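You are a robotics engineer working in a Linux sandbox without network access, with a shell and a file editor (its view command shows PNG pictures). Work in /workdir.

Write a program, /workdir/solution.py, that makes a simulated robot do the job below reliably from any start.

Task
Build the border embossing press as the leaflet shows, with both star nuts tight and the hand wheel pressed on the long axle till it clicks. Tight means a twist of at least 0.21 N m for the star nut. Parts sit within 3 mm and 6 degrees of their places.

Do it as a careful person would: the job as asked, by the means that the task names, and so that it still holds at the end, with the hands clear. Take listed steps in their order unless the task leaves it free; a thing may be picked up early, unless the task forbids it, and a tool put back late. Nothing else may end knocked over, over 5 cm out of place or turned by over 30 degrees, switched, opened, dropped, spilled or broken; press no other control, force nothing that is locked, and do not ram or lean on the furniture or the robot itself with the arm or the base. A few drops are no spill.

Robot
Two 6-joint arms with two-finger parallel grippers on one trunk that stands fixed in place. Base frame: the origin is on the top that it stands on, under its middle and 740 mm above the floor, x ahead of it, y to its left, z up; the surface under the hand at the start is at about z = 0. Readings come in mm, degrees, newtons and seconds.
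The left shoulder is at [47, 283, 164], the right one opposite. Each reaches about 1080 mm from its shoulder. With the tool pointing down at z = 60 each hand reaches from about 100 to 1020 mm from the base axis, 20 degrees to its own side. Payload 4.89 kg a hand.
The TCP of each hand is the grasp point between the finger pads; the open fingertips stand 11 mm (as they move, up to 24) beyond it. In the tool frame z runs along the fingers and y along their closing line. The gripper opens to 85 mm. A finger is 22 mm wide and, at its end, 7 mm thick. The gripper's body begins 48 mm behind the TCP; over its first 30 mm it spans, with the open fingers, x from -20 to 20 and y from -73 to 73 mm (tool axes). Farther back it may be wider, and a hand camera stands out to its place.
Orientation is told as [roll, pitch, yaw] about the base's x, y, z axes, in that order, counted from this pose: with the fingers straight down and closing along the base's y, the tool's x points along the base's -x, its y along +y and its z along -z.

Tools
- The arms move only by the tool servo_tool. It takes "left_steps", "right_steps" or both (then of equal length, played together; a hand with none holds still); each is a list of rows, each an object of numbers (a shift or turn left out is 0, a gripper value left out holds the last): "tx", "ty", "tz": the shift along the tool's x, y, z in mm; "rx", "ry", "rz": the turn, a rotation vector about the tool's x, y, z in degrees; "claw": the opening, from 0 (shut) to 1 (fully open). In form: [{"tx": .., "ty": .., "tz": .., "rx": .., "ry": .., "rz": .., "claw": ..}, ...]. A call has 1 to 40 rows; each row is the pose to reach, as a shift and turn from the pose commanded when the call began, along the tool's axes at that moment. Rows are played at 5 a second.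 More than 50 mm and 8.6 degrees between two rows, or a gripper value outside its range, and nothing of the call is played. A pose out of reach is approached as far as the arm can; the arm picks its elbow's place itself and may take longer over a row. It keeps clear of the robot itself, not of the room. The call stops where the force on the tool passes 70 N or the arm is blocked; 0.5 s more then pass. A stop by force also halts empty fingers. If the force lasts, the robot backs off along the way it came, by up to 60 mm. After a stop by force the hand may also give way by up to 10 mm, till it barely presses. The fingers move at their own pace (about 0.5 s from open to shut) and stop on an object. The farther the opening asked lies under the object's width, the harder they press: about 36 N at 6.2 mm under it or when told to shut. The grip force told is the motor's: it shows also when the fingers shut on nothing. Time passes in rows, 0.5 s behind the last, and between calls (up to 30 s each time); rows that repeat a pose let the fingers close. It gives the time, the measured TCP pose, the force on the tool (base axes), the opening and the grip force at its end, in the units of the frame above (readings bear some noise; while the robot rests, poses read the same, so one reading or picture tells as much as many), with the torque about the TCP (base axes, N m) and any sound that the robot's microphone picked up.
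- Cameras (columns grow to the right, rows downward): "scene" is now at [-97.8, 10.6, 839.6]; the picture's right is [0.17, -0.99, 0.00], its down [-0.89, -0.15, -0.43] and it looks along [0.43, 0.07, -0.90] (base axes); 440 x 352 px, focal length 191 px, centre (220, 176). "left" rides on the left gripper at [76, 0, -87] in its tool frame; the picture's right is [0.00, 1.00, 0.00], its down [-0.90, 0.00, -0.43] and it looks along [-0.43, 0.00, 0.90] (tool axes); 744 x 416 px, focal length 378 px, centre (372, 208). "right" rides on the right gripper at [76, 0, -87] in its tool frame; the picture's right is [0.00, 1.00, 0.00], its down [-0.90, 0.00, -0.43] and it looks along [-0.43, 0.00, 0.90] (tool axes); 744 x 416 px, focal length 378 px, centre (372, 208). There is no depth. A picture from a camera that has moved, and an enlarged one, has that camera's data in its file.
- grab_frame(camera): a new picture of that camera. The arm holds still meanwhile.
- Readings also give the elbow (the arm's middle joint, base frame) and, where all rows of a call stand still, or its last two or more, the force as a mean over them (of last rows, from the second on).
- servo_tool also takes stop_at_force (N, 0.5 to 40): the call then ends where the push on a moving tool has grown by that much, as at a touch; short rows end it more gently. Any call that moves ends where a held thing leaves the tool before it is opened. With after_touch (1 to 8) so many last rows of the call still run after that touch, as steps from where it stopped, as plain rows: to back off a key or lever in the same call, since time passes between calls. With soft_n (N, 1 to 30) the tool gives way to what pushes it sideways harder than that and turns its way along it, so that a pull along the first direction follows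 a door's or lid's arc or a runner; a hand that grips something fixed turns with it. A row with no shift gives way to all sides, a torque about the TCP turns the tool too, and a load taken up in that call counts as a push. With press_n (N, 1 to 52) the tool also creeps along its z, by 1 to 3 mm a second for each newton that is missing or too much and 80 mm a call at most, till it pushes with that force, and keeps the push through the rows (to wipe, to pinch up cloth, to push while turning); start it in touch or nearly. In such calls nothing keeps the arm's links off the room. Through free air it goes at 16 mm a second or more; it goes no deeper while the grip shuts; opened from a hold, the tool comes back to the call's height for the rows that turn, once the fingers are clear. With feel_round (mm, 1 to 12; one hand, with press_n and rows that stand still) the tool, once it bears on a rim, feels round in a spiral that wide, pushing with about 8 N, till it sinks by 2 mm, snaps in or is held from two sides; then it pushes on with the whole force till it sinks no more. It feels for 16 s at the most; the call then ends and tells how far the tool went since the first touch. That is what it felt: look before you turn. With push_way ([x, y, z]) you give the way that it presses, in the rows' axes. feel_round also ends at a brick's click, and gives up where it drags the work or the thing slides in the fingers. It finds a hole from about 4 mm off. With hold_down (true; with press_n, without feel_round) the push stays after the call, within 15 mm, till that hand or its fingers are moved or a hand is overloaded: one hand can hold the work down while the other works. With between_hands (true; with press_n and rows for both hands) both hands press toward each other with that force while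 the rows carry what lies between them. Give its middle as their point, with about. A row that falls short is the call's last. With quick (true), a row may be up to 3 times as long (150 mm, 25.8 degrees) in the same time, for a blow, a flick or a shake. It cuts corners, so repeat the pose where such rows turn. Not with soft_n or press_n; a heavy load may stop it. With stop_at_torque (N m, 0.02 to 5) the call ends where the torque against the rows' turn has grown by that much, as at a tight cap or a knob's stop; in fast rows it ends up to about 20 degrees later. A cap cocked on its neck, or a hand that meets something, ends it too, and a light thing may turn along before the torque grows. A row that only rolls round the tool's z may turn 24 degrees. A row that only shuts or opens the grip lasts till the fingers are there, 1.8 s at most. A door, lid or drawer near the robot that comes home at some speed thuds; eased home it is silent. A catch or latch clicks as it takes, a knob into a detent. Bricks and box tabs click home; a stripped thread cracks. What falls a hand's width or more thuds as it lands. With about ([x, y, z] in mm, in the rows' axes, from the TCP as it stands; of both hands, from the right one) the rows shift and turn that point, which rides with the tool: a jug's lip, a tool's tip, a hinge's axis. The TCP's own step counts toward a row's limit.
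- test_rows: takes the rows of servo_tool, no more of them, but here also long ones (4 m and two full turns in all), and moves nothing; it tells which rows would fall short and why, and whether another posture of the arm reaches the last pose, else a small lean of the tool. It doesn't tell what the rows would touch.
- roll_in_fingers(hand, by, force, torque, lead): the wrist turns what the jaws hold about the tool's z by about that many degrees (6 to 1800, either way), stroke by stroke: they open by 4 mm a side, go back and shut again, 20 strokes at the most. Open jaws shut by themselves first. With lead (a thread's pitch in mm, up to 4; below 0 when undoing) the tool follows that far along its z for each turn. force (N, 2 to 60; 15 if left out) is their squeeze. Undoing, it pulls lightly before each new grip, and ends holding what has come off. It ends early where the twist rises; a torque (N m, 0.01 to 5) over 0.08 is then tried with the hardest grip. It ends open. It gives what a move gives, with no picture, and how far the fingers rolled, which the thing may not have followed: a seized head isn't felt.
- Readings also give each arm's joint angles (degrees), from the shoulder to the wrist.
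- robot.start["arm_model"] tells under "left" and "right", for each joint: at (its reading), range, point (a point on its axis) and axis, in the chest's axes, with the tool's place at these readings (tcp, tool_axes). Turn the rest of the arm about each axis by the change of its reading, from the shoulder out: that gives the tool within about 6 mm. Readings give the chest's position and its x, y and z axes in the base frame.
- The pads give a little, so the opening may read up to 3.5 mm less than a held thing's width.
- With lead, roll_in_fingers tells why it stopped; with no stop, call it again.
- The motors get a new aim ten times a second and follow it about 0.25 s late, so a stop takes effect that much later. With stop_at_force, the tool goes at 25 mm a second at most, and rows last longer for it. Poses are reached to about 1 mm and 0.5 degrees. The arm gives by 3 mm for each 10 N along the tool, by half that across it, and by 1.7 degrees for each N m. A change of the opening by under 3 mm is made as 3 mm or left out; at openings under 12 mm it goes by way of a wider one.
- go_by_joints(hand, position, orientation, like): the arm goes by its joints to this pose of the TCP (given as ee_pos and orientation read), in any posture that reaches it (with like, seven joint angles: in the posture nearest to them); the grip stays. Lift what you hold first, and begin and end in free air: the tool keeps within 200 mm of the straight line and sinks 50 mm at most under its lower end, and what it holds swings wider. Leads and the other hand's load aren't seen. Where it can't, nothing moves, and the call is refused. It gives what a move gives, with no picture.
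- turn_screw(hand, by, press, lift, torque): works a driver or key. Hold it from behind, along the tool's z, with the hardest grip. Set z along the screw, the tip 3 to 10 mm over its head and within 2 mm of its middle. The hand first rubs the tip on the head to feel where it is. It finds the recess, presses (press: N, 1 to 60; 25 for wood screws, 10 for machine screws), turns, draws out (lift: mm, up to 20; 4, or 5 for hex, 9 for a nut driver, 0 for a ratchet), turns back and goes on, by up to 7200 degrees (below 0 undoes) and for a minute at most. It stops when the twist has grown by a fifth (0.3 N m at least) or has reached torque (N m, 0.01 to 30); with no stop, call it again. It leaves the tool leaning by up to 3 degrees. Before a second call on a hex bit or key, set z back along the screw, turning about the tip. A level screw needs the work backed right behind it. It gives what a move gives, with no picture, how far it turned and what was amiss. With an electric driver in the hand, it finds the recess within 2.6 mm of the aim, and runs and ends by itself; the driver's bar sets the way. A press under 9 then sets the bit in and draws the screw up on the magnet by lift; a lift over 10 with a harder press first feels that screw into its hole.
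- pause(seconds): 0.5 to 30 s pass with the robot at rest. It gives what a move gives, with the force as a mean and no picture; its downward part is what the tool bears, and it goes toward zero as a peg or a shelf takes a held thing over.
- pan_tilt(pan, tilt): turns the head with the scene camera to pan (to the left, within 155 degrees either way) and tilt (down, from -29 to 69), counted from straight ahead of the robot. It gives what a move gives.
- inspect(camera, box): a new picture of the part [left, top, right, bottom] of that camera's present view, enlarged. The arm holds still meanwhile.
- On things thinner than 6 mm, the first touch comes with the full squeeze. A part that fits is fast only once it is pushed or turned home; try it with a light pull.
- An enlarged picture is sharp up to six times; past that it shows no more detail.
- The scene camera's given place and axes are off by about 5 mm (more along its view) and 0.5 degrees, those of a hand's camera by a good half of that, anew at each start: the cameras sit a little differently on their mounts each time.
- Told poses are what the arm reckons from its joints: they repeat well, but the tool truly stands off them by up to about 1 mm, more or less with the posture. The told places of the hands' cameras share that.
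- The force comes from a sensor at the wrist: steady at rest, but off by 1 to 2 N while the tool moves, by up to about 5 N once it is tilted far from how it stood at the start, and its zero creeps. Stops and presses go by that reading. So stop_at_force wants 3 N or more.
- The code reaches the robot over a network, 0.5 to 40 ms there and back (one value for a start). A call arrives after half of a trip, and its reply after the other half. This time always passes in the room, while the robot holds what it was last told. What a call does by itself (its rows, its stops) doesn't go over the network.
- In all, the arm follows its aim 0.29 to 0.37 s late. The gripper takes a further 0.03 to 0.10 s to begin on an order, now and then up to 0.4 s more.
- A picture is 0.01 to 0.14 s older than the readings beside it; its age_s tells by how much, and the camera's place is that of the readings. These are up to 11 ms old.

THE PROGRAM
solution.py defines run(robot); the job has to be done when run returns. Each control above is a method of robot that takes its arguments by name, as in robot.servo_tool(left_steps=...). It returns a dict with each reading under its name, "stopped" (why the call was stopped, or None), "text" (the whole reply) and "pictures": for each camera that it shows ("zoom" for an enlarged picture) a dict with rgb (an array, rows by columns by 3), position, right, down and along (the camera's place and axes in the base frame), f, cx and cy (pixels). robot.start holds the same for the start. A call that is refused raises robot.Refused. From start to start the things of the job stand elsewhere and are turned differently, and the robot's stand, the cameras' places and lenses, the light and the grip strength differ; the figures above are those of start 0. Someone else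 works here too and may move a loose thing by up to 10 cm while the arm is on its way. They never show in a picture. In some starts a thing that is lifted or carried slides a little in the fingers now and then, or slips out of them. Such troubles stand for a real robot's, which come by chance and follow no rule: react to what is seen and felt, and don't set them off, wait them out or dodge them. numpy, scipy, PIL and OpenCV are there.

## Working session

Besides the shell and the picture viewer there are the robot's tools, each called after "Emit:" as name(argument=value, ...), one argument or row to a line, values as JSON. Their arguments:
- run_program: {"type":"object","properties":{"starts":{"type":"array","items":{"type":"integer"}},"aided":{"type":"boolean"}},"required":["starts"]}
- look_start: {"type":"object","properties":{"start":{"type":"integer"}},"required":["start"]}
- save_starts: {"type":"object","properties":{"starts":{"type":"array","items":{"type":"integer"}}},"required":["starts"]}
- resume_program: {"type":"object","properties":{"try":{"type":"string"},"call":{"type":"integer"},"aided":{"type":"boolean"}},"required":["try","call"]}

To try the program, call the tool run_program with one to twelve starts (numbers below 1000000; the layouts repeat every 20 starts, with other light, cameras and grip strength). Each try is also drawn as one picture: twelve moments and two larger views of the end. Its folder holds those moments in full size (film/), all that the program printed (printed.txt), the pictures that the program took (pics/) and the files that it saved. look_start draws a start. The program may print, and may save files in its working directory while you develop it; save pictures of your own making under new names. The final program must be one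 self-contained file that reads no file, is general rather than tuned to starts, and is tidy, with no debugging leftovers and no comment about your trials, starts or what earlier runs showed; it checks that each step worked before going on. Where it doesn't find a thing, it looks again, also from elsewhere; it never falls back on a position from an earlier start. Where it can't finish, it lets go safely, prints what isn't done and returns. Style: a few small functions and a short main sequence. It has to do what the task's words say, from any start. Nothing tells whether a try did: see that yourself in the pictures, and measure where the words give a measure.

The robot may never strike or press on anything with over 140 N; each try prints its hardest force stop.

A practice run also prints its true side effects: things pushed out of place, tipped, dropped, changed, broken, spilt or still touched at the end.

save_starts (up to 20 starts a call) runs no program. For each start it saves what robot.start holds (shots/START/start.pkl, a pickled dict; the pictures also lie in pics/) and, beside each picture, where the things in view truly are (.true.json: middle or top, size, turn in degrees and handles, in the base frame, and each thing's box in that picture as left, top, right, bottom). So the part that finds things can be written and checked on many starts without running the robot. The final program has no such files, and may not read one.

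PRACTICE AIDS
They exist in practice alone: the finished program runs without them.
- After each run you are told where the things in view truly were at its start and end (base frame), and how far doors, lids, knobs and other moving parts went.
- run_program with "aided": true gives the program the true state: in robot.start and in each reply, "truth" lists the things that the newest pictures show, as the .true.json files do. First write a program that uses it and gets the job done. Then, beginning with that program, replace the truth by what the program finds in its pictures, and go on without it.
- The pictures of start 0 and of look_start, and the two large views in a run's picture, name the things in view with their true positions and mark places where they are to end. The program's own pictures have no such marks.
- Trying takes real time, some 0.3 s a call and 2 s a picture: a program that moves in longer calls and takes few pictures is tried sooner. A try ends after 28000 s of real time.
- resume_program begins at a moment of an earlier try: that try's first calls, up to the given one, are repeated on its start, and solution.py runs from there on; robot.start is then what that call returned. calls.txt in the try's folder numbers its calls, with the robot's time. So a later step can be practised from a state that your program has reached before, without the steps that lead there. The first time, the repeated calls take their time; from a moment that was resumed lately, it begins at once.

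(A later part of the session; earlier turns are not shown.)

```bash
cd /workdir; ls; wc -l src/*; cat dev/build.sh; cat src/80_build.py
```

```text
__pycache__
dev
pics
runs
shots
solution.py
src
start0
tab.py
view
   84 src/10_base.py
   91 src/20_solid.py
  107 src/25_parts.py
  145 src/30_fit.py
  131 src/35_search.py
  210 src/40_arm.py
  308 src/50_bench.py
  276 src/60_plan.py
  171 src/70_shop.py
  393 src/80_build.py
 1916 total
#!/bin/bash
# build.sh [state.pkl]: dev build (optionally resuming); build.sh final: strips the dev lines
cd /workdir
if [ "$1" = final ]; then cat src/*.py | grep -vE '^\s*(note|keep|dump)\(|# dev$' | sed 's/builder.bench or attempt/attempt/' > solution.py
else cat src/*.py dev/dbg.py > solution.py; [ -n "$1" ] && echo "RESUME='/workdir/$1'" >> solution.py; fi
python3 -m py_compile solution.py && wc -l solution.py
# ---------------------------------------------------------------- building

class Seat(NamedTuple):
    """A part's place in the press and how it gets there, in the frame's axes."""
    kind: Kind
    middle: np.ndarray
    depth: float                             # over how many mm it is guided
    run_up: float                            # from how far before that it is brought in
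    leans: tuple = (0, -15, 15, -30, 30)     # how the tool may lean
    way: np.ndarray = -Z                     # the way it goes in
    short: float = 0                         # how far before its place it has to be screwed or pressed
    drift: np.ndarray = 0 * Z                # the side of its guides that it should keep to


PITCH, THREAD = 1.25, 7.8      # of the studs, and how far a nut is screwed down
SNUG, TIGHT = 0.35, 0.45       # N m on the nuts
SIDES = [(side * (STUD[1] + 0.3) * Y, side * Y) for side in (1, -1)]
SEATS = [*(Seat(BRASS, side + 38 * Z, 72, 20) for side, _ in SIDES),
         Seat(RUBBER, 45.4 * Z + 0.3 * Y, 8, 82, (0,)),
         *(Seat(WHITE, side + 61 * Z, 56, 20, drift=outward) for side, outward in SIDES),
         Seat(PATTERN, 75.6 * Z + 0.3 * Y, 8, 52, (0,)),
         *(Seat(BLACK, side + 89 * Z, 26, 20, drift=outward) for side, outward in SIDES),
         *(Seat(TRAY, x * X + 42.9 * Z, 9.5, 12) for x in (50.2, -50.2)),
         Seat(PLATE, 106.5 * Z, 20, 12, (0,)),
         *(Seat(NUT, stud + 118.5 * Z, 12, 12, (0,), short=THREAD) for stud in (STUD, -STUD)),
         Seat(WHEEL, 45.4 * Z - 77 * Y, 16, 12, (30, 45, 60), way=Y, short=1.3)]


class Builder(Workshop):
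    """Takes the parts and builds them in."""

    def seat_pose(self, seat):
        return self.bench.frame @ pose(seat.middle)

    def take(self, plans, thing, views):
        """Grips a part by the first plan that is in reach, and returns that plan."""
        for plan in itertools.islice(plans, 30):
            self.park(self.other(plan.arm))
            thing.tried.append(plan.tool)
            if self.try_going(plan.arm, backed(plan.tool, APPROACH), plan.opening + 10, [plan.tool]):
                self.close_on(plan, thing, self.aim_at(plan, thing, views))
                return plan
            thing.tried.pop()
        return None

    def aim_at(self, plan, thing, views):
        """The tool pose for the grasp, by a last look from just over the part."""
        kind, others, planned = thing.kind, self.bench.solids(thing), plan.tool @ inv(plan.grasp.hold)
        view = plan.arm.view(planned[:3, 3], kind.solid.radius + 12)
        place = refine([view] + views, kind.solid, planned, others, (3, 2, 1.3, 0.8, 0.8))
        place = refine([view], kind.solid, place, others, (2, 2, 1.3, 0.8, 0.8), place, 2 * np.eye(6))
        thing.pose = kind.spun_like(place, planned) if kind in ROLLERS else place
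        note("hover", plan.arm.side, plan.grasp.width, plan.grasp.hold[:3, 3], turn_vector(plan.tool[:3, :3] @ TOOL_DOWN).round(), plan.opening, difference(planned, thing.pose), agreement([view], kind.solid, place, others))
        keep([view], [(kind.solid, place)], others)
        if agreement([view], kind.solid, place, others)[0] < 0.5:
            raise Trouble(f"the {kind.name} has moved")
        return thing.pose @ plan.grasp.hold

    def close_on(self, plan, thing, tool):
        arm = plan.arm
        arm.play([backed(tool, APPROACH)] * 2, plan.opening)
        arm.move(tool, step=5, stop_at_force=10)
        note("down", difference(tool, arm.pose), arm.force, arm.stopped)
        arrived = np.linalg.norm(difference(tool, arm.pose)[:3]) < 3.5
        if arrived:
            arm.grip(plan.grasp.width - 2)
            arm.grip(0)
        note("shut", arm.gap, arm.force)
        if not arrived or abs(arm.gap + 1.5 - plan.grasp.width) > 4:
            arm.grip(plan.opening)
            arm.move(backed(tool, APPROACH), step=10)
            raise Trouble(f"the fingers missed the {thing.kind.name}")
        arm.held, arm.hold, arm.width = thing, inv(thing.pose) @ arm.pose, arm.gap

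    def lift(self, arm):
        name, start = arm.held.kind.name, arm.aim
        if not arm.shift(APPROACH * Z, 5, stop_at_force=25):
            arm.move(start, step=5, stop_at_force=40)
            self.release(arm)
            raise Trouble(f"the {name} doesn't come free")

    def release(self, arm):
        thing = arm.held
        thing.pose, arm.held = arm.part_pose(), None
        arm.grip(arm.gap + 9)
        arm.play([backed(arm.aim, by) for by in (5, 20, 50, 80)])

    def resting_places(self, arm):
        """Poses in which the held part could be laid on a free part of the board; last, where it came from."""
        kind, obstacles = arm.held.kind, self.obstacles(arm.held)
        ups = [alike[:3, :3] @ up for up in resting_ups(kind) for alike in kind.alike]
        for up in sorted(ups, key=lambda up: angle(up, Z) + 2 * angle(up, -arm.hold[:3, 2]))[:4]:
            if (goal := resting_place(arm, self.bench, kind, Grasp(arm.hold, arm.gap, 0), up, obstacles)) is not None:
                yield goal
        yield arm.held.pose

    def put_down(self, arm, wanted=()):
        """Takes the held part over the first resting place in reach, lowers it till it touches, and lets go."""
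        for goal in itertools.chain(wanted, self.resting_places(arm)):
            if self.try_going(arm, shifted(goal, 30 * Z) @ arm.hold):
                break
        arm.shift(-(apply(arm.part_pose(), arm.held.kind.solid.corners)[:, 2].min() + 10) * Z, 4, stop_at_force=4)
        note("set down", difference(goal, arm.part_pose()), arm.force)
        self.release(arm)

    def relay(self, thing, views):
        """Lays a part down afresh, in the open and more upright; tells whether it could be taken."""
        plan = self.take(staging_plans(self.arms, self.bench, thing), thing, views)
        if plan:
            self.lift(plan.arm)
            self.put_down(plan.arm, [plan.goal])
        return bool(plan)

    def push_out(self, thing):
        """Pushes a part that can't be gripped out into the open; tells whether there was a way to."""
        for arm, tool, by in itertools.islice(pushing_plans(self.arms, self.bench, thing), 10):
            self.park(self.other(arm))
            if self.try_going(arm, shifted(tool, APPROACH * Z), 0, [tool, shifted(tool, by)]):
                if arm.move(tool, step=5, stop_at_force=6):
                    arm.shift(by, 5, stop_at_force=8)
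                    thing.pose = shifted(thing.pose, difference(tool, arm.pose)[:3] - 4 * unit(by))
                note("pushed", arm.side, by, difference(tool, arm.pose), arm.force, arm.stopped)
                arm.play([shifted(arm.aim, height * Z - 4 * unit(by)) for height in (0, 15, APPROACH)])
                return True
        return False

    def choose(self, seat):
        if not self.bench.loose(seat.kind):
            self.find_missing()
        if not self.bench.loose(seat.kind):
            raise Trouble(f"no {seat.kind.name} is to be seen")
        return min(self.bench.loose(seat.kind), key=lambda thing: 150 * len(thing.tried)
                   + np.linalg.norm(difference(thing.pose, self.seat_pose(seat))[:3]))

    def fetch(self, seat):
        """Grips a part so that it can go into the seat, and returns the plan; None if it sits there already."""
        for _ in range(6):
            thing = self.choose(seat)
            views = self.examine(thing)
            if (thing.fast or not seat.short) and self.check(thing, seat):
                return None
            neighbours = self.bench.neighbours(thing, 30)
            on_top = [other for other in neighbours if lies_on(other, thing)]
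            if any(self.relay(other, self.examine(other)) for other in on_top):
                continue
            if plan := self.take(fitting_plans(self.arms, self.bench, thing, seat), thing, views):
                return plan
            if not (self.relay(thing, views) or any(self.relay(other, self.examine(other)) for other in neighbours)
                    or self.push_out(thing)):
                thing.tried.append(thing.pose)
                break
        raise Trouble(f"the {seat.kind.name} can't be taken as it lies")

    def watch(self, arm, place):
        """Brings the free hand's camera to where it sees the held part across the other camera's line of sight."""
        helper, tool, middle, options = self.other(arm), place @ arm.hold, place[:3, 3], []
        points = apply(place, 1.02 * arm.held.kind.solid.edges[0][::9])
        blinds = self.bench.solids(arm.held) + [(hand_shape(round(arm.gap)), tool)]
        for slant, yaw in itertools.product((60, 45), range(-150, 151, 15)):
            look = looking(middle, 320, slant, yaw)
            options.append((awkwardness(helper, look) + (60 - slant) / 2 + 8 * helper.sign * np.sin(np.radians(yaw))
                            + 20 * max(0, unit(eye_of(look) - middle) @ unit(eye_of(tool) - middle) - 0.3)
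                            + 30 * hidden(points, eye_of(look), blinds).mean(), look))
        self.go_to_any(helper, [look for _, look in sorted(options, key=lambda option: option[0])[:20]])

    def sight(self, arm, thing, guess):
        """Where a part near the press is, seen by both hands' cameras with the frame as their common reference."""
        kind, others = thing.kind, self.bench.solids(thing)
        views = [one.view(guess[:3, 3], max(60, kind.solid.radius)) for one in (arm, self.other(arm))]
        views[1].hand.append((hand_shape(round(arm.gap)), arm.pose))
        for view in views:
            self.bench.align(view, others[1:] + [(kind.solid, guess)])
        place = track(views, kind, guess, arm.pose[:3, :3], others)
        note("  part", difference(guess, place), [agreement([v], kind.solid, place, others) for v in views])
        keep(views, [(FRAME, self.bench.frame), (kind.solid, place)], others)
        return Match(agreement(views, kind.solid, place, others)[0], kind, place)

    def measure(self, arm):
        """Finds out how the part sits in the fingers."""
        arm.feel()
        match = self.sight(arm, arm.held, arm.part_pose())
        if match.quality < 0.4:
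            raise Trouble(f"the {match.kind.name} isn't seen between the fingers as it should be")
        arm.hold = inv(match.pose) @ arm.pose

    def line_up(self, arm, goal, way):
        """Moves the held part to a pose, checking by sight."""
        kind = arm.held.kind
        for _ in range(4):
            goal = kind.spun_like(goal, arm.part_pose())
            nose = (kind.solid.corners @ goal[:3, :3].T @ way).max() * (way @ goal[:3, :3])
            error = difference(arm.part_pose(), goal)
            moved = abs(error).max() < 4 or arm.move(goal @ arm.hold, step=10, stop_at_force=8)
            if not (moved and arm.settle(goal @ arm.hold, apply(inv(arm.hold), nose))):
                return False
            note("  error", error, difference(arm.part_pose(), goal))
            if abs(error).max() < 1.5:
                break
            self.measure(arm)
        return True

    def slide_in(self, arm, goal, way, drift):
        """Slides the held part to its goal, feeling for the way where it hangs; tells whether it is there."""
        def left():
            return difference(arm.part_pose(), goal)[:3] @ way

        def sinks(aside=0):
            arm.shift((left() + 3) * way + aside, 5, stop_at_force=6)
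            note("in", aside, difference(goal, arm.part_pose()), arm.force)
            return left() < 1.3

        if sinks(drift):
            return True
        self.measure(arm)
        push = {"press_n": 8, "push_way": (way @ arm.aim[:3, :3]).tolist()}
        if left() >= 1.3:
            arm.play([arm.aim] * 2, feel_round=2.5, **push)
        if sinks():
            return True
        for aside in sorted(circle(1.8, axis=way, sides=4), key=lambda aside: -aside @ drift):
            middle = shifted(arm.aim, difference(arm.part_pose(), goal)[:3] - left() * way)
            arm.play([shifted(middle, -aside)] * 2, **push)
            arm.play([shifted(middle, by - 3 * way) for by in (-aside, aside)])
            if sinks():
                return True
        return False

    def insert(self, arm, goal, seat):
        """Carries the held part to its seat and slides it in: a nut up to its thread, the wheel up to its catch."""
        way, drift = (self.bench.frame[:3, :3] @ vector for vector in (seat.way, seat.drift))
        entry = shifted(goal, -(seat.depth + 5) * way)
        outside = shifted(entry, -seat.run_up * way)
        self.go(arm, outside @ arm.hold)
        self.watch(arm, entry)
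        for _ in range(2):
            self.measure(arm)
            final = seat.kind.spun_like(goal, arm.part_pose()) @ arm.hold
            if room_to_release(arm, final, arm.gap + 1.5, self.obstacles(arm.held)) < -0.5:
                raise Trouble(f"the {seat.kind.name} has shifted in the fingers")
            if self.line_up(arm, entry, way) and self.slide_in(arm, shifted(goal, -seat.short * way), way, drift):
                return
            arm.shift(difference(arm.part_pose(), outside)[:3] @ way * way, 5, stop_at_force=30)
        raise Trouble(f"the {seat.kind.name} doesn't go into its place")

    def screw_down(self, arm, goal):
        """Runs the nut down its stud till the twist is reached, setting the hand upright now and then."""
        upright = pose(goal[:3, 3], swing(arm.pose[:3, 2], -Z) @ arm.pose[:3, :3])
        upright = shifted(upright, arm.hold[2, 3] * Z + (1, 1, 0) * (arm.part_pose() - goal)[:3, 3])
        turns_left, snug = min(THREAD, (arm.part_pose() - goal)[2, 3] + 0.8) / PITCH, False
        while not snug and turns_left > -4:
            turns_left -= max(0.5, arm.roll(720, force=15, torque=SNUG, lead=PITCH) / 360)
            snug = "torque" in (arm.stopped or "")
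            note("rolled", turns_left, difference(upright, arm.pose), arm.stopped)
            arm.move(shifted(upright, max(0, PITCH * turns_left) * Z), stop_at_force=15)
        if snug and turns_left > 2:
            arm.roll(-360 * (THREAD / PITCH - turns_left + 1), force=30, lead=-PITCH)
            self.lift(arm)
            raise Trouble("the star nut has jammed on its stud")
        for _ in range(3 if snug else 0):
            arm.roll(40, force=15, torque=TIGHT, lead=PITCH)
            arm.move(upright, stop_at_force=15)
        self.release(arm)
        if not snug:
            raise Trouble("the star nut doesn't take hold on its stud")

    def press_on(self, arm, way):
        """Pushes the wheel on, harder and harder, till it clicks, or else tries it with a light pull; then lets go."""
        def clicked():
            return "snap" in arm.sounds or "click" in arm.sounds

        rest = arm.force
        for _ in range(12):
            if not clicked() and (rest - arm.force) @ way < 45:
                arm.shift(2 * way)
                note("press", arm.force, arm.sounds)
        for _ in range(12):
            if (rest - arm.force) @ way > 4:
                arm.shift(-1.2 * way)
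        if not clicked() and arm.shift(-35 * way, 3, stop_at_force=10):
            raise Trouble("the hand wheel doesn't click")
        self.release(arm)

    def check(self, thing, seat):
        """Counts a part as built in if it is seen in its seat; tells whether it is."""
        places = [thing.kind.spun_like(self.seat_pose(seat) @ alike, thing.pose) for alike in thing.kind.alike]
        error = min((difference(place, thing.pose) for place in places), key=np.linalg.norm)
        seated = np.linalg.norm(error[:3]) < 2.2 and np.linalg.norm(error[3:]) < 4.5
        if seated:
            thing.seat, thing.tried = seat, []
        note("check", thing.kind.name, error, seated) if abs(error).max() < 30 else None
        return seated

    def review(self):
        """Looks the press over; a part that is plainly not in its seat any more counts as loose again."""
        bench, views = self.bench, self.press_views()
        dump(views)
        bench.follow_frame(views)
        for view in views:
            bench.align(view, bench.solids()[1:])
        for thing in bench.built_in():
            solid, others = thing.kind.solid, bench.solids(thing)
            share, length = agreement(views, solid, refine(views, solid, thing.pose, others, (1.3, 0.8, 0.8)), others)
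            note("review", thing.kind.name, share, length / solid.radius / len(views)) if length > 2 * solid.radius * len(views) else None
            if length > 3 * solid.radius * len(views) and share < 0.5:
                thing.seat = None

    def open_seats(self):
        filled = [thing.seat for thing in self.bench.things] if self.bench else []
        return [seat for seat in SEATS if not any(seat is one for one in filled)]

    def is_started(self, thing, seat):
        """Whether a nut is on its stud already, or the wheel on its axle."""
        place, way = inv(self.seat_pose(seat)) @ thing.pose, seat.way
        return (seat.short and np.linalg.norm(np.cross(place[:3, 3], way)) < 3
                and -2 < -place[:3, 3] @ way < seat.short + 2 and angle(place[:3, :3] @ way, way) < 10)

    def install(self, seat):
        plan = self.fetch(seat)
        if plan is None:
            return
        arm, thing = plan.arm, plan.arm.held
        arm.sounds = ""
        if self.is_started(thing, seat):
            self.watch(arm, thing.pose)
        else:
            self.lift(arm)
            self.insert(arm, plan.goal, seat)
        if seat.kind is NUT:
            self.screw_down(arm, plan.goal)
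        elif seat.kind is WHEEL:
            self.press_on(arm, self.bench.frame[:3, :3] @ seat.way)
        else:
            self.release(arm)
        thing.fast = bool(seat.short)
        thing.pose = self.sight(arm, thing, seat.kind.spun_like(plan.goal, thing.pose)).pose
        if not self.check(thing, seat):
            self.examine(thing)
            if not self.check(thing, seat):
                thing.fast = False
                raise Trouble(f"the {seat.kind.name} doesn't sit right")

    def free_hands(self):
        """Puts away what the hands hold; returns where a part has fallen out of them, if one has."""
        for arm in self.arms:
            if arm.held and arm.gap >= EMPTY:
                self.put_down(arm)
            elif arm.held:
                self.bench.things.remove(arm.held)
                near, arm.held = arm.part_pose()[:3, 3], None
                arm.shift(max(0, 200 - arm.pose[2, 3]) * Z, 5, stop_at_force=15)
                return near
        return None

    def next_step(self):
        """Builds the next part in. After a step that went wrong, it first sets things in order."""
        if self.upset:
            fallen = self.free_hands()
            if self.work_at_press or fallen is not None and self.bench.near_press(fallen):
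                self.review()
            if fallen is not None:
                self.find_missing(fallen)
        self.upset, self.work_at_press = True, False
        self.install(self.open_seats()[0])
        self.upset = False
        save(self, len(SEATS) - len(self.open_seats()))  # dev
        if not self.open_seats():
            self.review()


def attempt(action, refusal, tries):
    """Carries out an action, if need be several times; tells whether it succeeded."""
    for _ in range(tries):
        try:
            action()
            return True
        except (Trouble, refusal) as trouble:
            print(f"Hitch: {trouble}.")
    return False


def run(robot):
    robot = Counted(robot)  # dev
    builder = Builder(robot)
    resume(builder)  # dev
    if builder.bench or attempt(builder.survey, robot.Refused, 2):
        for _ in range(2 * len(SEATS)):
            if not builder.open_seats() or not attempt(builder.next_step, robot.Refused, 7):
                break
        attempt(builder.free_hands, robot.Refused, 3)
    for arm in (arm for arm in builder.arms if not arm.held):
        attempt(functools.partial(builder.park, arm), robot.Refused, 2)
    to_do = ", ".join(seat.kind.name for seat in builder.open_seats())
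    print(f"Not done: {to_do}." if to_do else "The press is built.")
```

```bash
cd /workdir; cat src/50_bench.py
```

```text
# ---------------------------------------------------------------- finding things on the bench

CELL = 2
GRID = np.mgrid[40:820:CELL, -800:950:CELL].transpose(1, 2, 0).astype(float)
NEEDED = {BRASS: 2, RUBBER: 1, WHITE: 2, PATTERN: 1, BLACK: 2, TRAY: 2, PLATE: 1, NUT: 2, WHEEL: 1}
ARM_FOOT = Solid([cylinder(80, -164 * Z, 0 * Z, 12)])


def board_colour(views):
    pixels = np.vstack([view.hues[::4, ::4].reshape(-1, 3) for view in views])
    return np.median(pixels[pixels[:, 0] < np.percentile(pixels[:, 0], 3) + 0.25], axis=0)


def colour_masks(hue, warmest=0.88):
    """Which hues, counted from the board's, are which colour; neutral ones are no warmer than warmest."""
    warm, green, bright = np.moveaxis(hue, -1, 0)
    pink, yellow = green < -0.25, (green > 0.13) & (warm > warmest + 0.27) | (green > 0.2)
    neutral = (warm > 0.25) & (warm < warmest) & ~pink & ~yellow
    return {"blue": warm < 0.22, "pink": pink, "yellow": yellow, "neutral": neutral,
            "pale": neutral & (bright > -0.45), "dark": neutral & (bright < 0.15)}


def hues_at(view, points):
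    return sample(view.hues, view.project(points)[None])[0] - view.blue


def colour_share(views, kind, place, others=()):
    """How much of a part shows its colour, and how much of it is in sight in all the views together."""
    points, hits, seen = apply(place, kind.solid.inside), 0, 0
    for view in views:
        in_sight = view.sees(points, others)
        hits += np.mean(in_sight & colour_masks(hues_at(view, points))[kind.colour])
        seen += np.mean(in_sight)
    return hits / (seen + 1e-9), seen


def largest_region(mask, gaps):
    """The cells of the largest region in a map; its pieces may be so many cells apart along x and y."""
    mask = cv2.morphologyEx(mask.astype(np.uint8), cv2.MORPH_OPEN, np.ones((3, 3), np.uint8))
    count, labels, stats, _ = cv2.connectedComponentsWithStats(cv2.dilate(mask, np.ones(gaps, np.uint8)))
    if count < 2:
        raise Trouble("the bench doesn't look as expected")
    return GRID[(labels == 1 + np.argmax(stats[1:, cv2.CC_STAT_AREA])) & (mask > 0)]


def colour_map(views, level, known=(), board=None):
    """For each colour, the cells of a level plane that show it in most views."""
    points = np.dstack([GRID, np.full(GRID.shape[:2], level)])
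    votes, seen = collections.defaultdict(float), 0
    for view in views:
        pixels = view.project(points)
        covered = view.outline(view.hand + list(known), grow=3).astype(np.float32)
        shown = view.shows(points) & (sample(covered, pixels) < 0.5)
        hue = sample(view.hues, pixels) - view.blue.astype(np.float32)
        wooden = (shown & (hue[..., 0] > 0.75) & (hue[..., 0] < 1.3) & (abs(hue[..., 1]) < 0.13)).astype(np.float32)
        wood = (cv2.blur(hue[..., 0] * wooden, (61, 61)) + 0.009) / (cv2.blur(wooden, (61, 61)) + 0.01)
        bare = board is not None and np.all(abs(apply(inv(board), points)[..., :2]) < (150, 375), axis=-1)
        for colour, mask in colour_masks(hue, np.where(bare, 0.93, wood - 0.17)).items():
            votes[colour] += mask & shown
        seen = seen + shown
    return {colour: vote > 0.6 * seen for colour, vote in votes.items()}


def spots(mask):
    """The middles and radii of the blobs in a map; a long or lumpy blob gives several."""
    mask = cv2.morphologyEx(mask.astype(np.uint8), cv2.MORPH_OPEN, np.ones((2, 2), np.uint8))
    depth = cv2.distanceTransform(cv2.morphologyEx(mask, cv2.MORPH_CLOSE, np.ones((5, 5), np.uint8)), cv2.DIST_L2, 5)
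    depth = cv2.GaussianBlur(depth, (0, 0), 1) * CELL
    left, found = depth.copy(), []
    while left.max() > 4.5:
        peak = np.unravel_index(np.argmax(left), left.shape)
        radius, away = depth[peak], np.linalg.norm(GRID - GRID[peak], axis=-1)
        labels = cv2.connectedComponents(((depth > 0.7 * radius) & (away < 3 * radius)).astype(np.uint8))[1]
        ridge = labels == labels[peak]
        if depth[ridge].max() < 1.15 * radius:
            found.append((GRID[ridge].mean(axis=0), radius))
        left[ridge | (away < radius + 6)] = 0
    return found


def hole_in_sight(views, place):
    """Evidence that the wheel has its hole on the side that this pose says: dark in the middle of that face only."""
    evidence = 0
    for view, side in itertools.product(views, both(1)):
        middle, ring = (apply(place, circle(radius, side * 10.7 * Y, Y)) for radius in (2, 11))
        facing = side * place[:3, 1] @ unit(view.eye - middle[0])
        if facing > 0.15 and view.shows(ring).all():
            inner, outer = (np.median(sample(view.tones(0), view.project(points)[None])[..., 0]) for points in (middle, ring))
            evidence += side * facing * (outer - inner - 0.2)
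    return evidence


class Thing:
    """A part whose place is known."""

    def __init__(self, kind, place):
        self.kind, self.pose = kind, place
        self.seat = None  # the seat in the press that it has been seen in
        self.tried = []   # the tool poses at which it was gone for
        self.fast = False  # whether it has been screwed tight or has clicked on


Match = collections.namedtuple("Match", "quality kind pose")
Sighting = collections.namedtuple("Sighting", "middle kinds match")
NO_MATCH = Match(0, None, None)


class Bench:
    """What is known of the board, the frame, the leaflet and the parts."""

    def __init__(self, views, arms):
        self.feet = [(ARM_FOOT, pose(arm.foot)) for arm in arms]
        self.bare = self.board = self.fixed = self.borders = None
        self.lay_out(views)
        self.frame, self.things, self.clutter = self.find_frame(views), [], []

    def lay_out(self, views):
        """Finds the board and the leaflet, and from them the space that the arms keep to."""
        self.bare = colour_map(views, BOARD_TOP)["blue"]
        middle, size, yaw = cv2.minAreaRect(largest_region(self.bare, (7, 7)).astype(np.float32))
        if abs(min(size) - 330) > 25 or abs(max(size) - 780) > 25:
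            raise Trouble("the board is not wholly in sight")
        self.board = pose((*middle, BOARD_TOP), turn(((yaw + 45) % 90 - 45) * Z))
        leaflet = self.find_leaflet(views)
        self.fixed = self.feet + [leaflet]
        self.borders = [(BORDER, pose(side * max(side * middle[1] + 760, 660) * Y, turn((90 - 90 * side) * Z)))
                        for side in both(1)] + [(BORDER, pose((leaflet[1][0, 3] + 90) * X, turn(-90 * Z)))]

    def on_board(self, margin):
        return np.all(abs(apply(inv(self.board), np.dstack([GRID, GRID[..., :1]]))[..., :2])
                      < np.add((165, 390), margin), axis=-1)

    def find_leaflet(self, views):
        """The standing leaflet as (solid, pose); taken to be longer where its ends aren't plain to see."""
        behind = (GRID[..., 0] > self.board[0, 3]) & ~self.on_board(4) & self.on_board((110, 0))
        paper = largest_region(colour_map(views, 0)["pale"] & behind, (5, 31))
        ys = np.unique(paper[:, 1])
        foot = np.array([paper[paper[:, 1] == y, 0].min() for y in ys])
        slope, offset = least_squares(lambda c: c[0] * ys + c[1] - foot, (0, np.median(foot)), loss="cauchy").x
        ends = np.percentile(ys[abs(slope * ys + offset - foot) < 16], (1, 99))
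        axes = turn(-np.degrees(np.arctan(slope)) * Z)
        return (leaflet_shape(420 + abs(np.ptp(ends) - 410)),
                pose((slope * ends.mean() + offset, ends.mean(), 0) + 94 * axes[:, 0], axes))

    def find_frame(self, views):
        maps = colour_map(views, BOARD_TOP + TRIANGLE[0, 2], board=self.board)
        middle, radius = max(spots(maps["neutral"] & self.on_board(0)), key=lambda spot: spot[1], default=(None, 0))
        if radius < 40:
            raise Trouble("the frame is not in sight")
        middle = np.array([*middle, BOARD_TOP])
        near = sorted(views, key=lambda view: np.linalg.norm(view.eye - middle))[:3]
        place = search(near, FRAME_KIND, middle, [turn(yaw * Z) for yaw in range(-90, 90, 5)])
        return max((place, place @ pose(rotation=turn(180 * Z))), key=lambda p: np.sum(
            np.linalg.norm(GRID[maps["pink"]] - apply(p, TRIANGLE.mean(axis=0))[:2], axis=1) < 15))

    def follow_frame(self, views):
        """Takes note if the frame, with what is in it, has been pushed about."""
        middle, others = self.frame[:3, 3], self.solids()[1:]
        seen = search(views, FRAME_KIND, middle, [turn(yaw * Z) @ self.frame[:3, :3] for yaw in range(-21, 22, 3)], others)
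        moved = nudged(self.frame, difference(self.frame, seen) * (1, 1, 0, 0, 0, 1))
        note("frame", difference(self.frame, seen), agreement(views, FRAME, moved, others), agreement(views, FRAME, self.frame, others))
        if agreement(views, FRAME, moved, others)[0] > max(0.4, agreement(views, FRAME, self.frame, others)[0] + 0.05):
            for thing in self.built_in():
                thing.pose = moved @ inv(self.frame) @ thing.pose
            self.frame = moved

    def align(self, view, others):
        """Takes the small error out of a view's pose, with the frame as the reference."""
        seen = refine([view], FRAME, self.frame, others, (3, 2, 2, 1.3, 0.8, 0.8), self.frame, np.diag([1] * 3 + [3] * 3))
        note("  frame", difference(self.frame, seen), agreement([view], FRAME, seen, others))
        view.shift = self.frame @ inv(seen)

    def find_clutter(self, views):
        """Notes the larger things that lie beside the board, such as a cloth, as mounds."""
        mask = colour_map(views, 10, self.solids() + self.fixed, self.board)["neutral"]
        mask &= self.on_board((60, 320)) & ~self.on_board(5)
        mask = cv2.morphologyEx(mask.astype(np.uint8), cv2.MORPH_CLOSE, np.ones((5, 5), np.uint8))
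        count, labels = cv2.connectedComponents(cv2.morphologyEx(mask, cv2.MORPH_OPEN, np.ones((7, 7), np.uint8)))
        for region in (GRID[labels == label] for label in range(1, count)):
            if len(region) * CELL ** 2 > 6000:
                middle, rim = region.mean(axis=0), region[ConvexHull(region).vertices]
                mound = [(*share * (point - middle), z) for point in rim for share, z in ((1, 0), (1, 20), (0.7, 50))]
                self.clutter.append((Solid([mound], step=8), pose((*middle, 0))))

    def press(self, but=None):
        """The frame and what is built into it, as (solid, pose)."""
        return [(FRAME, self.frame)] + [(t.kind.solid, t.pose) for t in self.built_in() if t is not but]

    def solids(self, but=None):
        return self.press(but) + [(t.kind.solid, t.pose) for t in self.loose() if t is not but]

    def obstacles(self, but=None):
        return [(BOARD, self.board)] + self.borders + self.fixed + self.solids(but)

    def built_in(self):
        return [thing for thing in self.things if thing.seat]

    def loose(self, kind=None):
        return [thing for thing in self.things if kind in (None, thing.kind) and not thing.seat]

    def neighbours(self, thing, within):
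        """The other loose parts close to one, the nearest first."""
        gaps = {other: apart(thing.kind.solid, thing.pose, [(other.kind.solid, other.pose)], within)
                for other in self.loose() if other is not thing}
        return sorted((other for other in gaps if gaps[other] < within), key=gaps.get)

    def missing(self):
        return [kind for kind in NEEDED if sum(thing.kind is kind for thing in self.things) < NEEDED[kind]]

    def free_spots(self, arm, kind):
        """A few places with bare board all round, within easy reach of the arm."""
        free = cv2.morphologyEx(self.bare.astype(np.uint8), cv2.MORPH_CLOSE, np.ones((3, 3), np.uint8))
        for solid, place in self.solids(arm.held):
            corners = (apply(place, solid.corners)[:, 1::-1] - GRID[0, 0, ::-1]) / CELL
            cv2.fillConvexPoly(free, cv2.convexHull(corners.round().astype(np.int32)), 0)
        space = cv2.distanceTransform(free, cv2.DIST_L2, 5) * CELL - kind.solid.radius
        worth = np.minimum(space, 45) - 0.08 * np.linalg.norm(GRID - (390, arm.sign * 200), axis=-1)
        worth[(space < -0.2 * kind.solid.radius) | (np.linalg.norm(GRID - arm.foot[:2], axis=-1) < 250)] = -np.inf
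        found = []
        while len(found) < 4 and worth.max() > -np.inf:
            found.append(GRID[np.unravel_index(np.argmax(worth), worth.shape)])
            worth[np.linalg.norm(GRID - found[-1], axis=-1) < 50] = -np.inf
        return found

    def clear_views(self, views, point, radius, but=None):
        """The views that show the surroundings of a point best."""
        points = point + np.vstack([circle(radius, sides=12), circle(radius / 2, sides=6)])
        blinds = self.solids(but) + self.fixed
        rated = [(view.sees(points, blinds).mean(),
                  view.scale(point) * unit(point - view.eye)[2] ** 2, view) for view in views]
        return [view for share, _, view in sorted(rated, key=lambda r: -r[0] * r[1]) if share > 0.45][:3]

    def identify(self, views, kinds, middle, known=None, leanings=(False, True)):
        """The best match among the kinds near a point, where a known part may have been seen before."""
        near = [(s, p) for s, p in self.solids(known) if np.linalg.norm(p[:3, 3] - middle) < s.radius + 130]
        if not views:
            return NO_MATCH
        matches = [self.rate(views, known.kind, refine(views, known.kind.solid, known.pose, near), near) if known
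                   else NO_MATCH]
        for leaning in leanings:
            if not leaning or max(match.quality for match in matches) < 0.75:
                matches += [self.rate(views, kind, search(views, kind, middle, attitudes(kind, leaning), near), near)
                            for kind in kinds]
        return max(matches, key=lambda match: match.quality)

    def rate(self, views, kind, place, others):
        """How well a part fits there; it has to show its colour too, and not sink into the board or the press."""
        if kind is WHEEL and hole_in_sight(views, place) < 0:
            place = place @ pose(rotation=turn(180 * Z))
        share, length = agreement(views, kind.solid, place, others)
        quality = share * min(1, length / (3 * kind.solid.radius * len(views))) ** 0.5
        possible = (quality > 0.4 and place[2, 3] < 190 and colour_share(views, kind, place, others)[0] > 0.3
                    and distance(kind.solid, place, [(BOARD, self.board)] + self.press()) > -4.5)
        return Match(quality, kind, place) if possible else NO_MATCH

    def forget_gone(self, views):
        """Forgets the loose parts that the views show to be no longer in their places."""
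        for thing in self.loose():
            shown = self.clear_views(views, thing.pose[:3, 3], 15, thing)
            share, seen = colour_share(shown, thing.kind, thing.pose, self.solids(thing))
            if seen > 0.5 and share < 0.3:
                note("gone", thing.kind.name, thing.pose[:3, 3], share, seen)
                self.things.remove(thing)

    def sightings(self, views, margin):
        """The unexplained blobs of colour that could be missing parts, the best matches first."""
        maps, found = colour_map(views, 20, self.solids() + self.fixed, self.board), []
        for colour in ("pink", "yellow", "neutral"):
            for xy, radius in spots(maps[colour] & self.on_board(margin) & (GRID[..., 0] > 80)):
                around, middle = np.linalg.norm(GRID - xy, axis=-1) < 7, np.array([*xy, 20])
                kinds = [kind for kind in self.missing()
                         if radius < 1.2 * kind.solid.radius and maps[kind.colour][around].mean() > 0.25]
                if kinds:
                    match = self.identify(self.clear_views(views, middle, radius + 8), kinds, middle, leanings=[False])
                    found.append(Sighting(middle if match is NO_MATCH else match.pose[:3, 3], kinds, match))
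        return sorted(found, key=lambda sighting: -sighting.match.quality)

    def adopt(self, match, least):
        """Adds a missing part if its match is that good and its place isn't taken; tells whether it did."""
        if match.quality < least or match.kind not in self.missing():
            return False
        core = apply(match.pose, 0.5 * match.kind.solid.corners)
        if any(solid.clearance(apply(inv(place), core)).min() < 0 for solid, place in self.solids()[1:]):
            return False
        self.things.append(Thing(match.kind, match.pose))
        note("found", match.kind.name, match.quality, match.pose[:3, 3], turn_vector(match.pose[:3, :3]).round())
        return True

    def search_press(self, views, kind):
        """Looks for a part on and beside the press, where the free space shows its colour from every side."""
        points = apply(self.frame, np.mgrid[-126:127:7, -126:127:7, 4:145:7].reshape(3, -1).T)
        seen = coloured = 0
        for view in views:
            beige = np.median(hues_at(view, apply(self.frame, FRAME.inside))[:, 0])
            in_sight = view.sees(points, self.solids())
            seen += in_sight
            coloured += in_sight & colour_masks(hues_at(view, points), beige - 0.05)[kind.colour]
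        points = points[(seen > 1) & (coloured == seen)]
        for _ in range(6):
            if not len(points) or kind not in self.missing():
                return
            close = max(KDTree(points).query_ball_point(points, 0.75 * kind.solid.radius), key=len)
            middle = points[close].mean(axis=0)
            note("  on press", middle, len(close), len(points))
            self.adopt(self.identify(self.clear_views(views, middle, 12), [kind], middle), 0.58)
            points = np.delete(points, close, axis=0)
```

```bash
cd /workdir; cat src/70_shop.py
```

```text
# ---------------------------------------------------------------- getting about and looking

class Workshop:
    """Both arms at the bench."""

    def __init__(self, robot):
        self.arms = [Arm(robot, "left"), Arm(robot, "right")]
        self.bench = None

    def other(self, arm):
        return self.arms[arm is self.arms[0]]

    def nearer(self, point):
        return min(self.arms, key=lambda arm: np.linalg.norm(arm.foot - point))

    def obstacles(self, but=None):
        return self.bench.obstacles(but) if self.bench else []

    def try_going(self, arm, tool, gap=None, onward=()):
        """Takes the hand and what it holds to a pose by a clear route; tells whether it got there."""
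        poses = route(arm, tool, max(arm.gap, gap or 0), self.obstacles(arm.held), onward)
        if poses:
            arm.travel(poses, gap)
        return bool(poses) and arm.settle(tool, slack=2)

    def go(self, arm, tool):
        if not self.try_going(arm, tool):
            raise Trouble(f"the {arm.side} hand has no clear way to {tool[:3, 3].round()}")

    def go_to_any(self, arm, tools):
        """Takes an empty hand to the first of the poses that has plenty of room; tells whether there is one."""
        return any(room(arm, tool, FULL_GAP, self.obstacles(), 25) >= 25 and self.try_going(arm, tool, FULL_GAP)
                   for tool in tools)

    def park(self, arm):
        rests = [pose((x, arm.sign * y, z), TOOL_DOWN) for x, y, z in ((400, 500, 340), (380, 440, 400))]
        if all(abs(difference(arm.pose, rest)).max() > 10 for rest in rests) and not self.go_to_any(arm, rests):
            raise Trouble(f"the {arm.side} hand can't get out of the way")

    def overview(self, points, height=440, yaw=0):
        """Wide views from above of the points, each by the nearer arm."""
        views = []
        for arm in self.arms:
            for point in (np.array(point, float) for point in points if self.nearer(point) is arm):
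                self.park(self.other(arm))
                if self.go_to_any(arm, [looking(point, height, slant, yaw + more)
                                        for slant in (0, 15) for more in (0, 90 * arm.sign, -90 * arm.sign)]):
                    views.append(arm.view())
                    views[-1].arm = arm
        return views

    def close_views(self, middle, half, but=None, count=2, distance=290):
        """Enlarged views of a point, from different sides."""
        points, blinds, views = middle + circle(half / 4, sides=6), self.bench.solids(but) + self.bench.fixed, []
        for arm in (self.nearer(middle), self.other(self.nearer(middle))):
            tools = [(awkwardness(arm, tool) + abs(slant - 30) / 5 + 20 * hidden(points, eye_of(tool), blinds).mean(), tool)
                     for slant, yaw in itertools.product((25, 40, 10), range(-150, 181, 30))
                     for tool in [looking(middle, distance, slant, yaw)]]
            while len(views) < count:
                self.park(self.other(arm))
                if not self.go_to_any(arm, [tool for _, tool in sorted(tools, key=lambda option: option[0]) if all(
                        angle(eye_of(tool) - middle, view.eye - middle) > 38 for view in views)]):
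                    break
                views.append(arm.view(middle, half))
        return views

    def find_bench(self):
        """Finds the board, the leaflet and the frame in wide views, and returns those."""
        views = []
        for x, ys, yaw in ((370, (420, 170), 0), (300, (300, 60), 0), (430, (360, 110), 20)):
            views += self.overview([(x, side * y, 0) for side in both(1) for y in ys], 470, yaw)
            for arm in {view.arm for view in views}:
                arm.blue[:] = board_colour([view for view in views if view.arm is arm])
            try:
                self.bench = Bench(views, self.arms)
                return views
            except Trouble as trouble:
                print(f"Looking again: {trouble}.")
        raise Trouble("the board with the frame and the leaflet wasn't found")

    def calibrate(self):
        """Finds how each hand's camera sits on its mount, and the frame's exact pose."""
        middle, frames = self.bench.frame[:3, 3] + 50 * Z, []
        for arm in self.arms:
            self.park(self.other(arm))
            views = [arm.view(middle, 110) for slant, yaw in ((35, 75), (0, 0), (40, 0), (35, -75))
                     if self.go_to_any(arm, [looking(middle, 330, slant, yaw * part) for part in (1, 0.7)])]
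            if len(views) < 2:
                raise Trouble(f"the {arm.side} hand can't look at the frame")
            arm.mount[:], frame = calibrate(views, self.bench.frame)
            frames.append(frame)
            note("mount", arm.side, len(views), difference(np.eye(4), arm.mount), "frame", difference(np.eye(4), frame))
        self.bench.frame = nudged(frames[0], difference(*frames) / 2)

    def survey(self):
        views = self.find_bench()
        self.calibrate()
        self.bench.lay_out(views)
        views += self.overview(self.board_points(), 400)
        self.collect(views, self.bench.frame[:3, 3], 120)
        self.bench.find_clutter(views)
        self.find_missing()

    def board_points(self, spread=1.0):
        return apply(self.bench.board, [(spread * 75 * (-1) ** i - 20, spread * y, 0)
                                        for i, y in enumerate(np.linspace(-330, 330, 6))])

    def collect(self, views, near, margin):
        """Adds the missing parts that wide views show; doubtful ones, from a point outward, after a closer look."""
        bench = self.bench
        dump(views)
        bench.forget_gone(views)
        sightings = bench.sightings(views, margin)
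        while sum(bench.adopt(sighting.match, 0.66) for sighting in sightings) and bench.missing():
            sightings = bench.sightings(views, margin)
        sightings.sort(key=lambda sighting: np.linalg.norm(sighting.middle - near) - 300 * sighting.match.quality)
        for middle, kinds, match in sightings[:8]:
            kinds = [kind for kind in kinds if kind in bench.missing()]
            if kinds:
                note("doubt", middle, [k.name for k in kinds], match.quality)
                views = self.close_views(middle, max(kind.solid.radius for kind in kinds) + 35)
                bench.adopt(bench.identify(views, kinds, middle), 0.58)

    def search_table(self, near, points, height, yaw, margin):
        self.collect(self.overview(points, height, yaw), near, margin)

    def press_views(self):
        return self.close_views(self.bench.frame[:3, 3] + 50 * Z, 130, count=4, distance=330)

    def search_press(self):
        views = self.press_views()
        dump(views)
        for kind in self.bench.missing():
            self.bench.search_press(views, kind)

    def find_missing(self, near=None):
        """Looks for parts that aren't accounted for: around a point, then ever more widely."""
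        middle = self.bench.frame[:3, 3]
        focus = middle if near is None else near
        searches = [functools.partial(self.search_table, focus, self.board_points(), 440, 25, 200), self.search_press,
                    functools.partial(self.search_table, focus, self.board_points(1.6), 470, -25, 500)]
        if near is not None:
            around = functools.partial(self.search_table, near, near * (1, 1, 0) + circle(70, sides=3), 400, 0, 300)
            on_press = np.linalg.norm((near - middle)[:2]) < 130
            searches = [searches.pop(1), around, *searches] if on_press else [around, *searches]
        for one in searches:
            if self.bench.missing():
                note("missing", [k.name for k in self.bench.missing()])
                one()

    def examine(self, thing):
        """Looks closely at a loose part, updates its pose and its neighbours', and returns the views."""
        bench = self.bench
        views = self.close_views(thing.pose[:3, 3], thing.kind.solid.radius + 35, thing)
        for one in bench.neighbours(thing, 30) + [thing]:
            shown = [view for view in views if view.shows(one.pose[:3, 3], 30)]
            match = bench.identify(shown, [one.kind], one.pose[:3, 3], one) if len(shown) == len(views) else NO_MATCH
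            note("examined", one.kind.name, len(shown), match.quality, match.quality and difference(one.pose, match.pose)[:3])
            if match.quality > 0.55:
                one.pose = match.pose
        keep(views, [(thing.kind.solid, thing.pose)], bench.solids(thing))
        if match.quality <= 0.55:
            self.lose(thing, thing.pose[:3, 3])
            raise Trouble(f"the {thing.kind.name} was not where it had been")
        return views

    def lose(self, thing, near):
        self.bench.things.remove(thing)
        self.find_missing(near)
```

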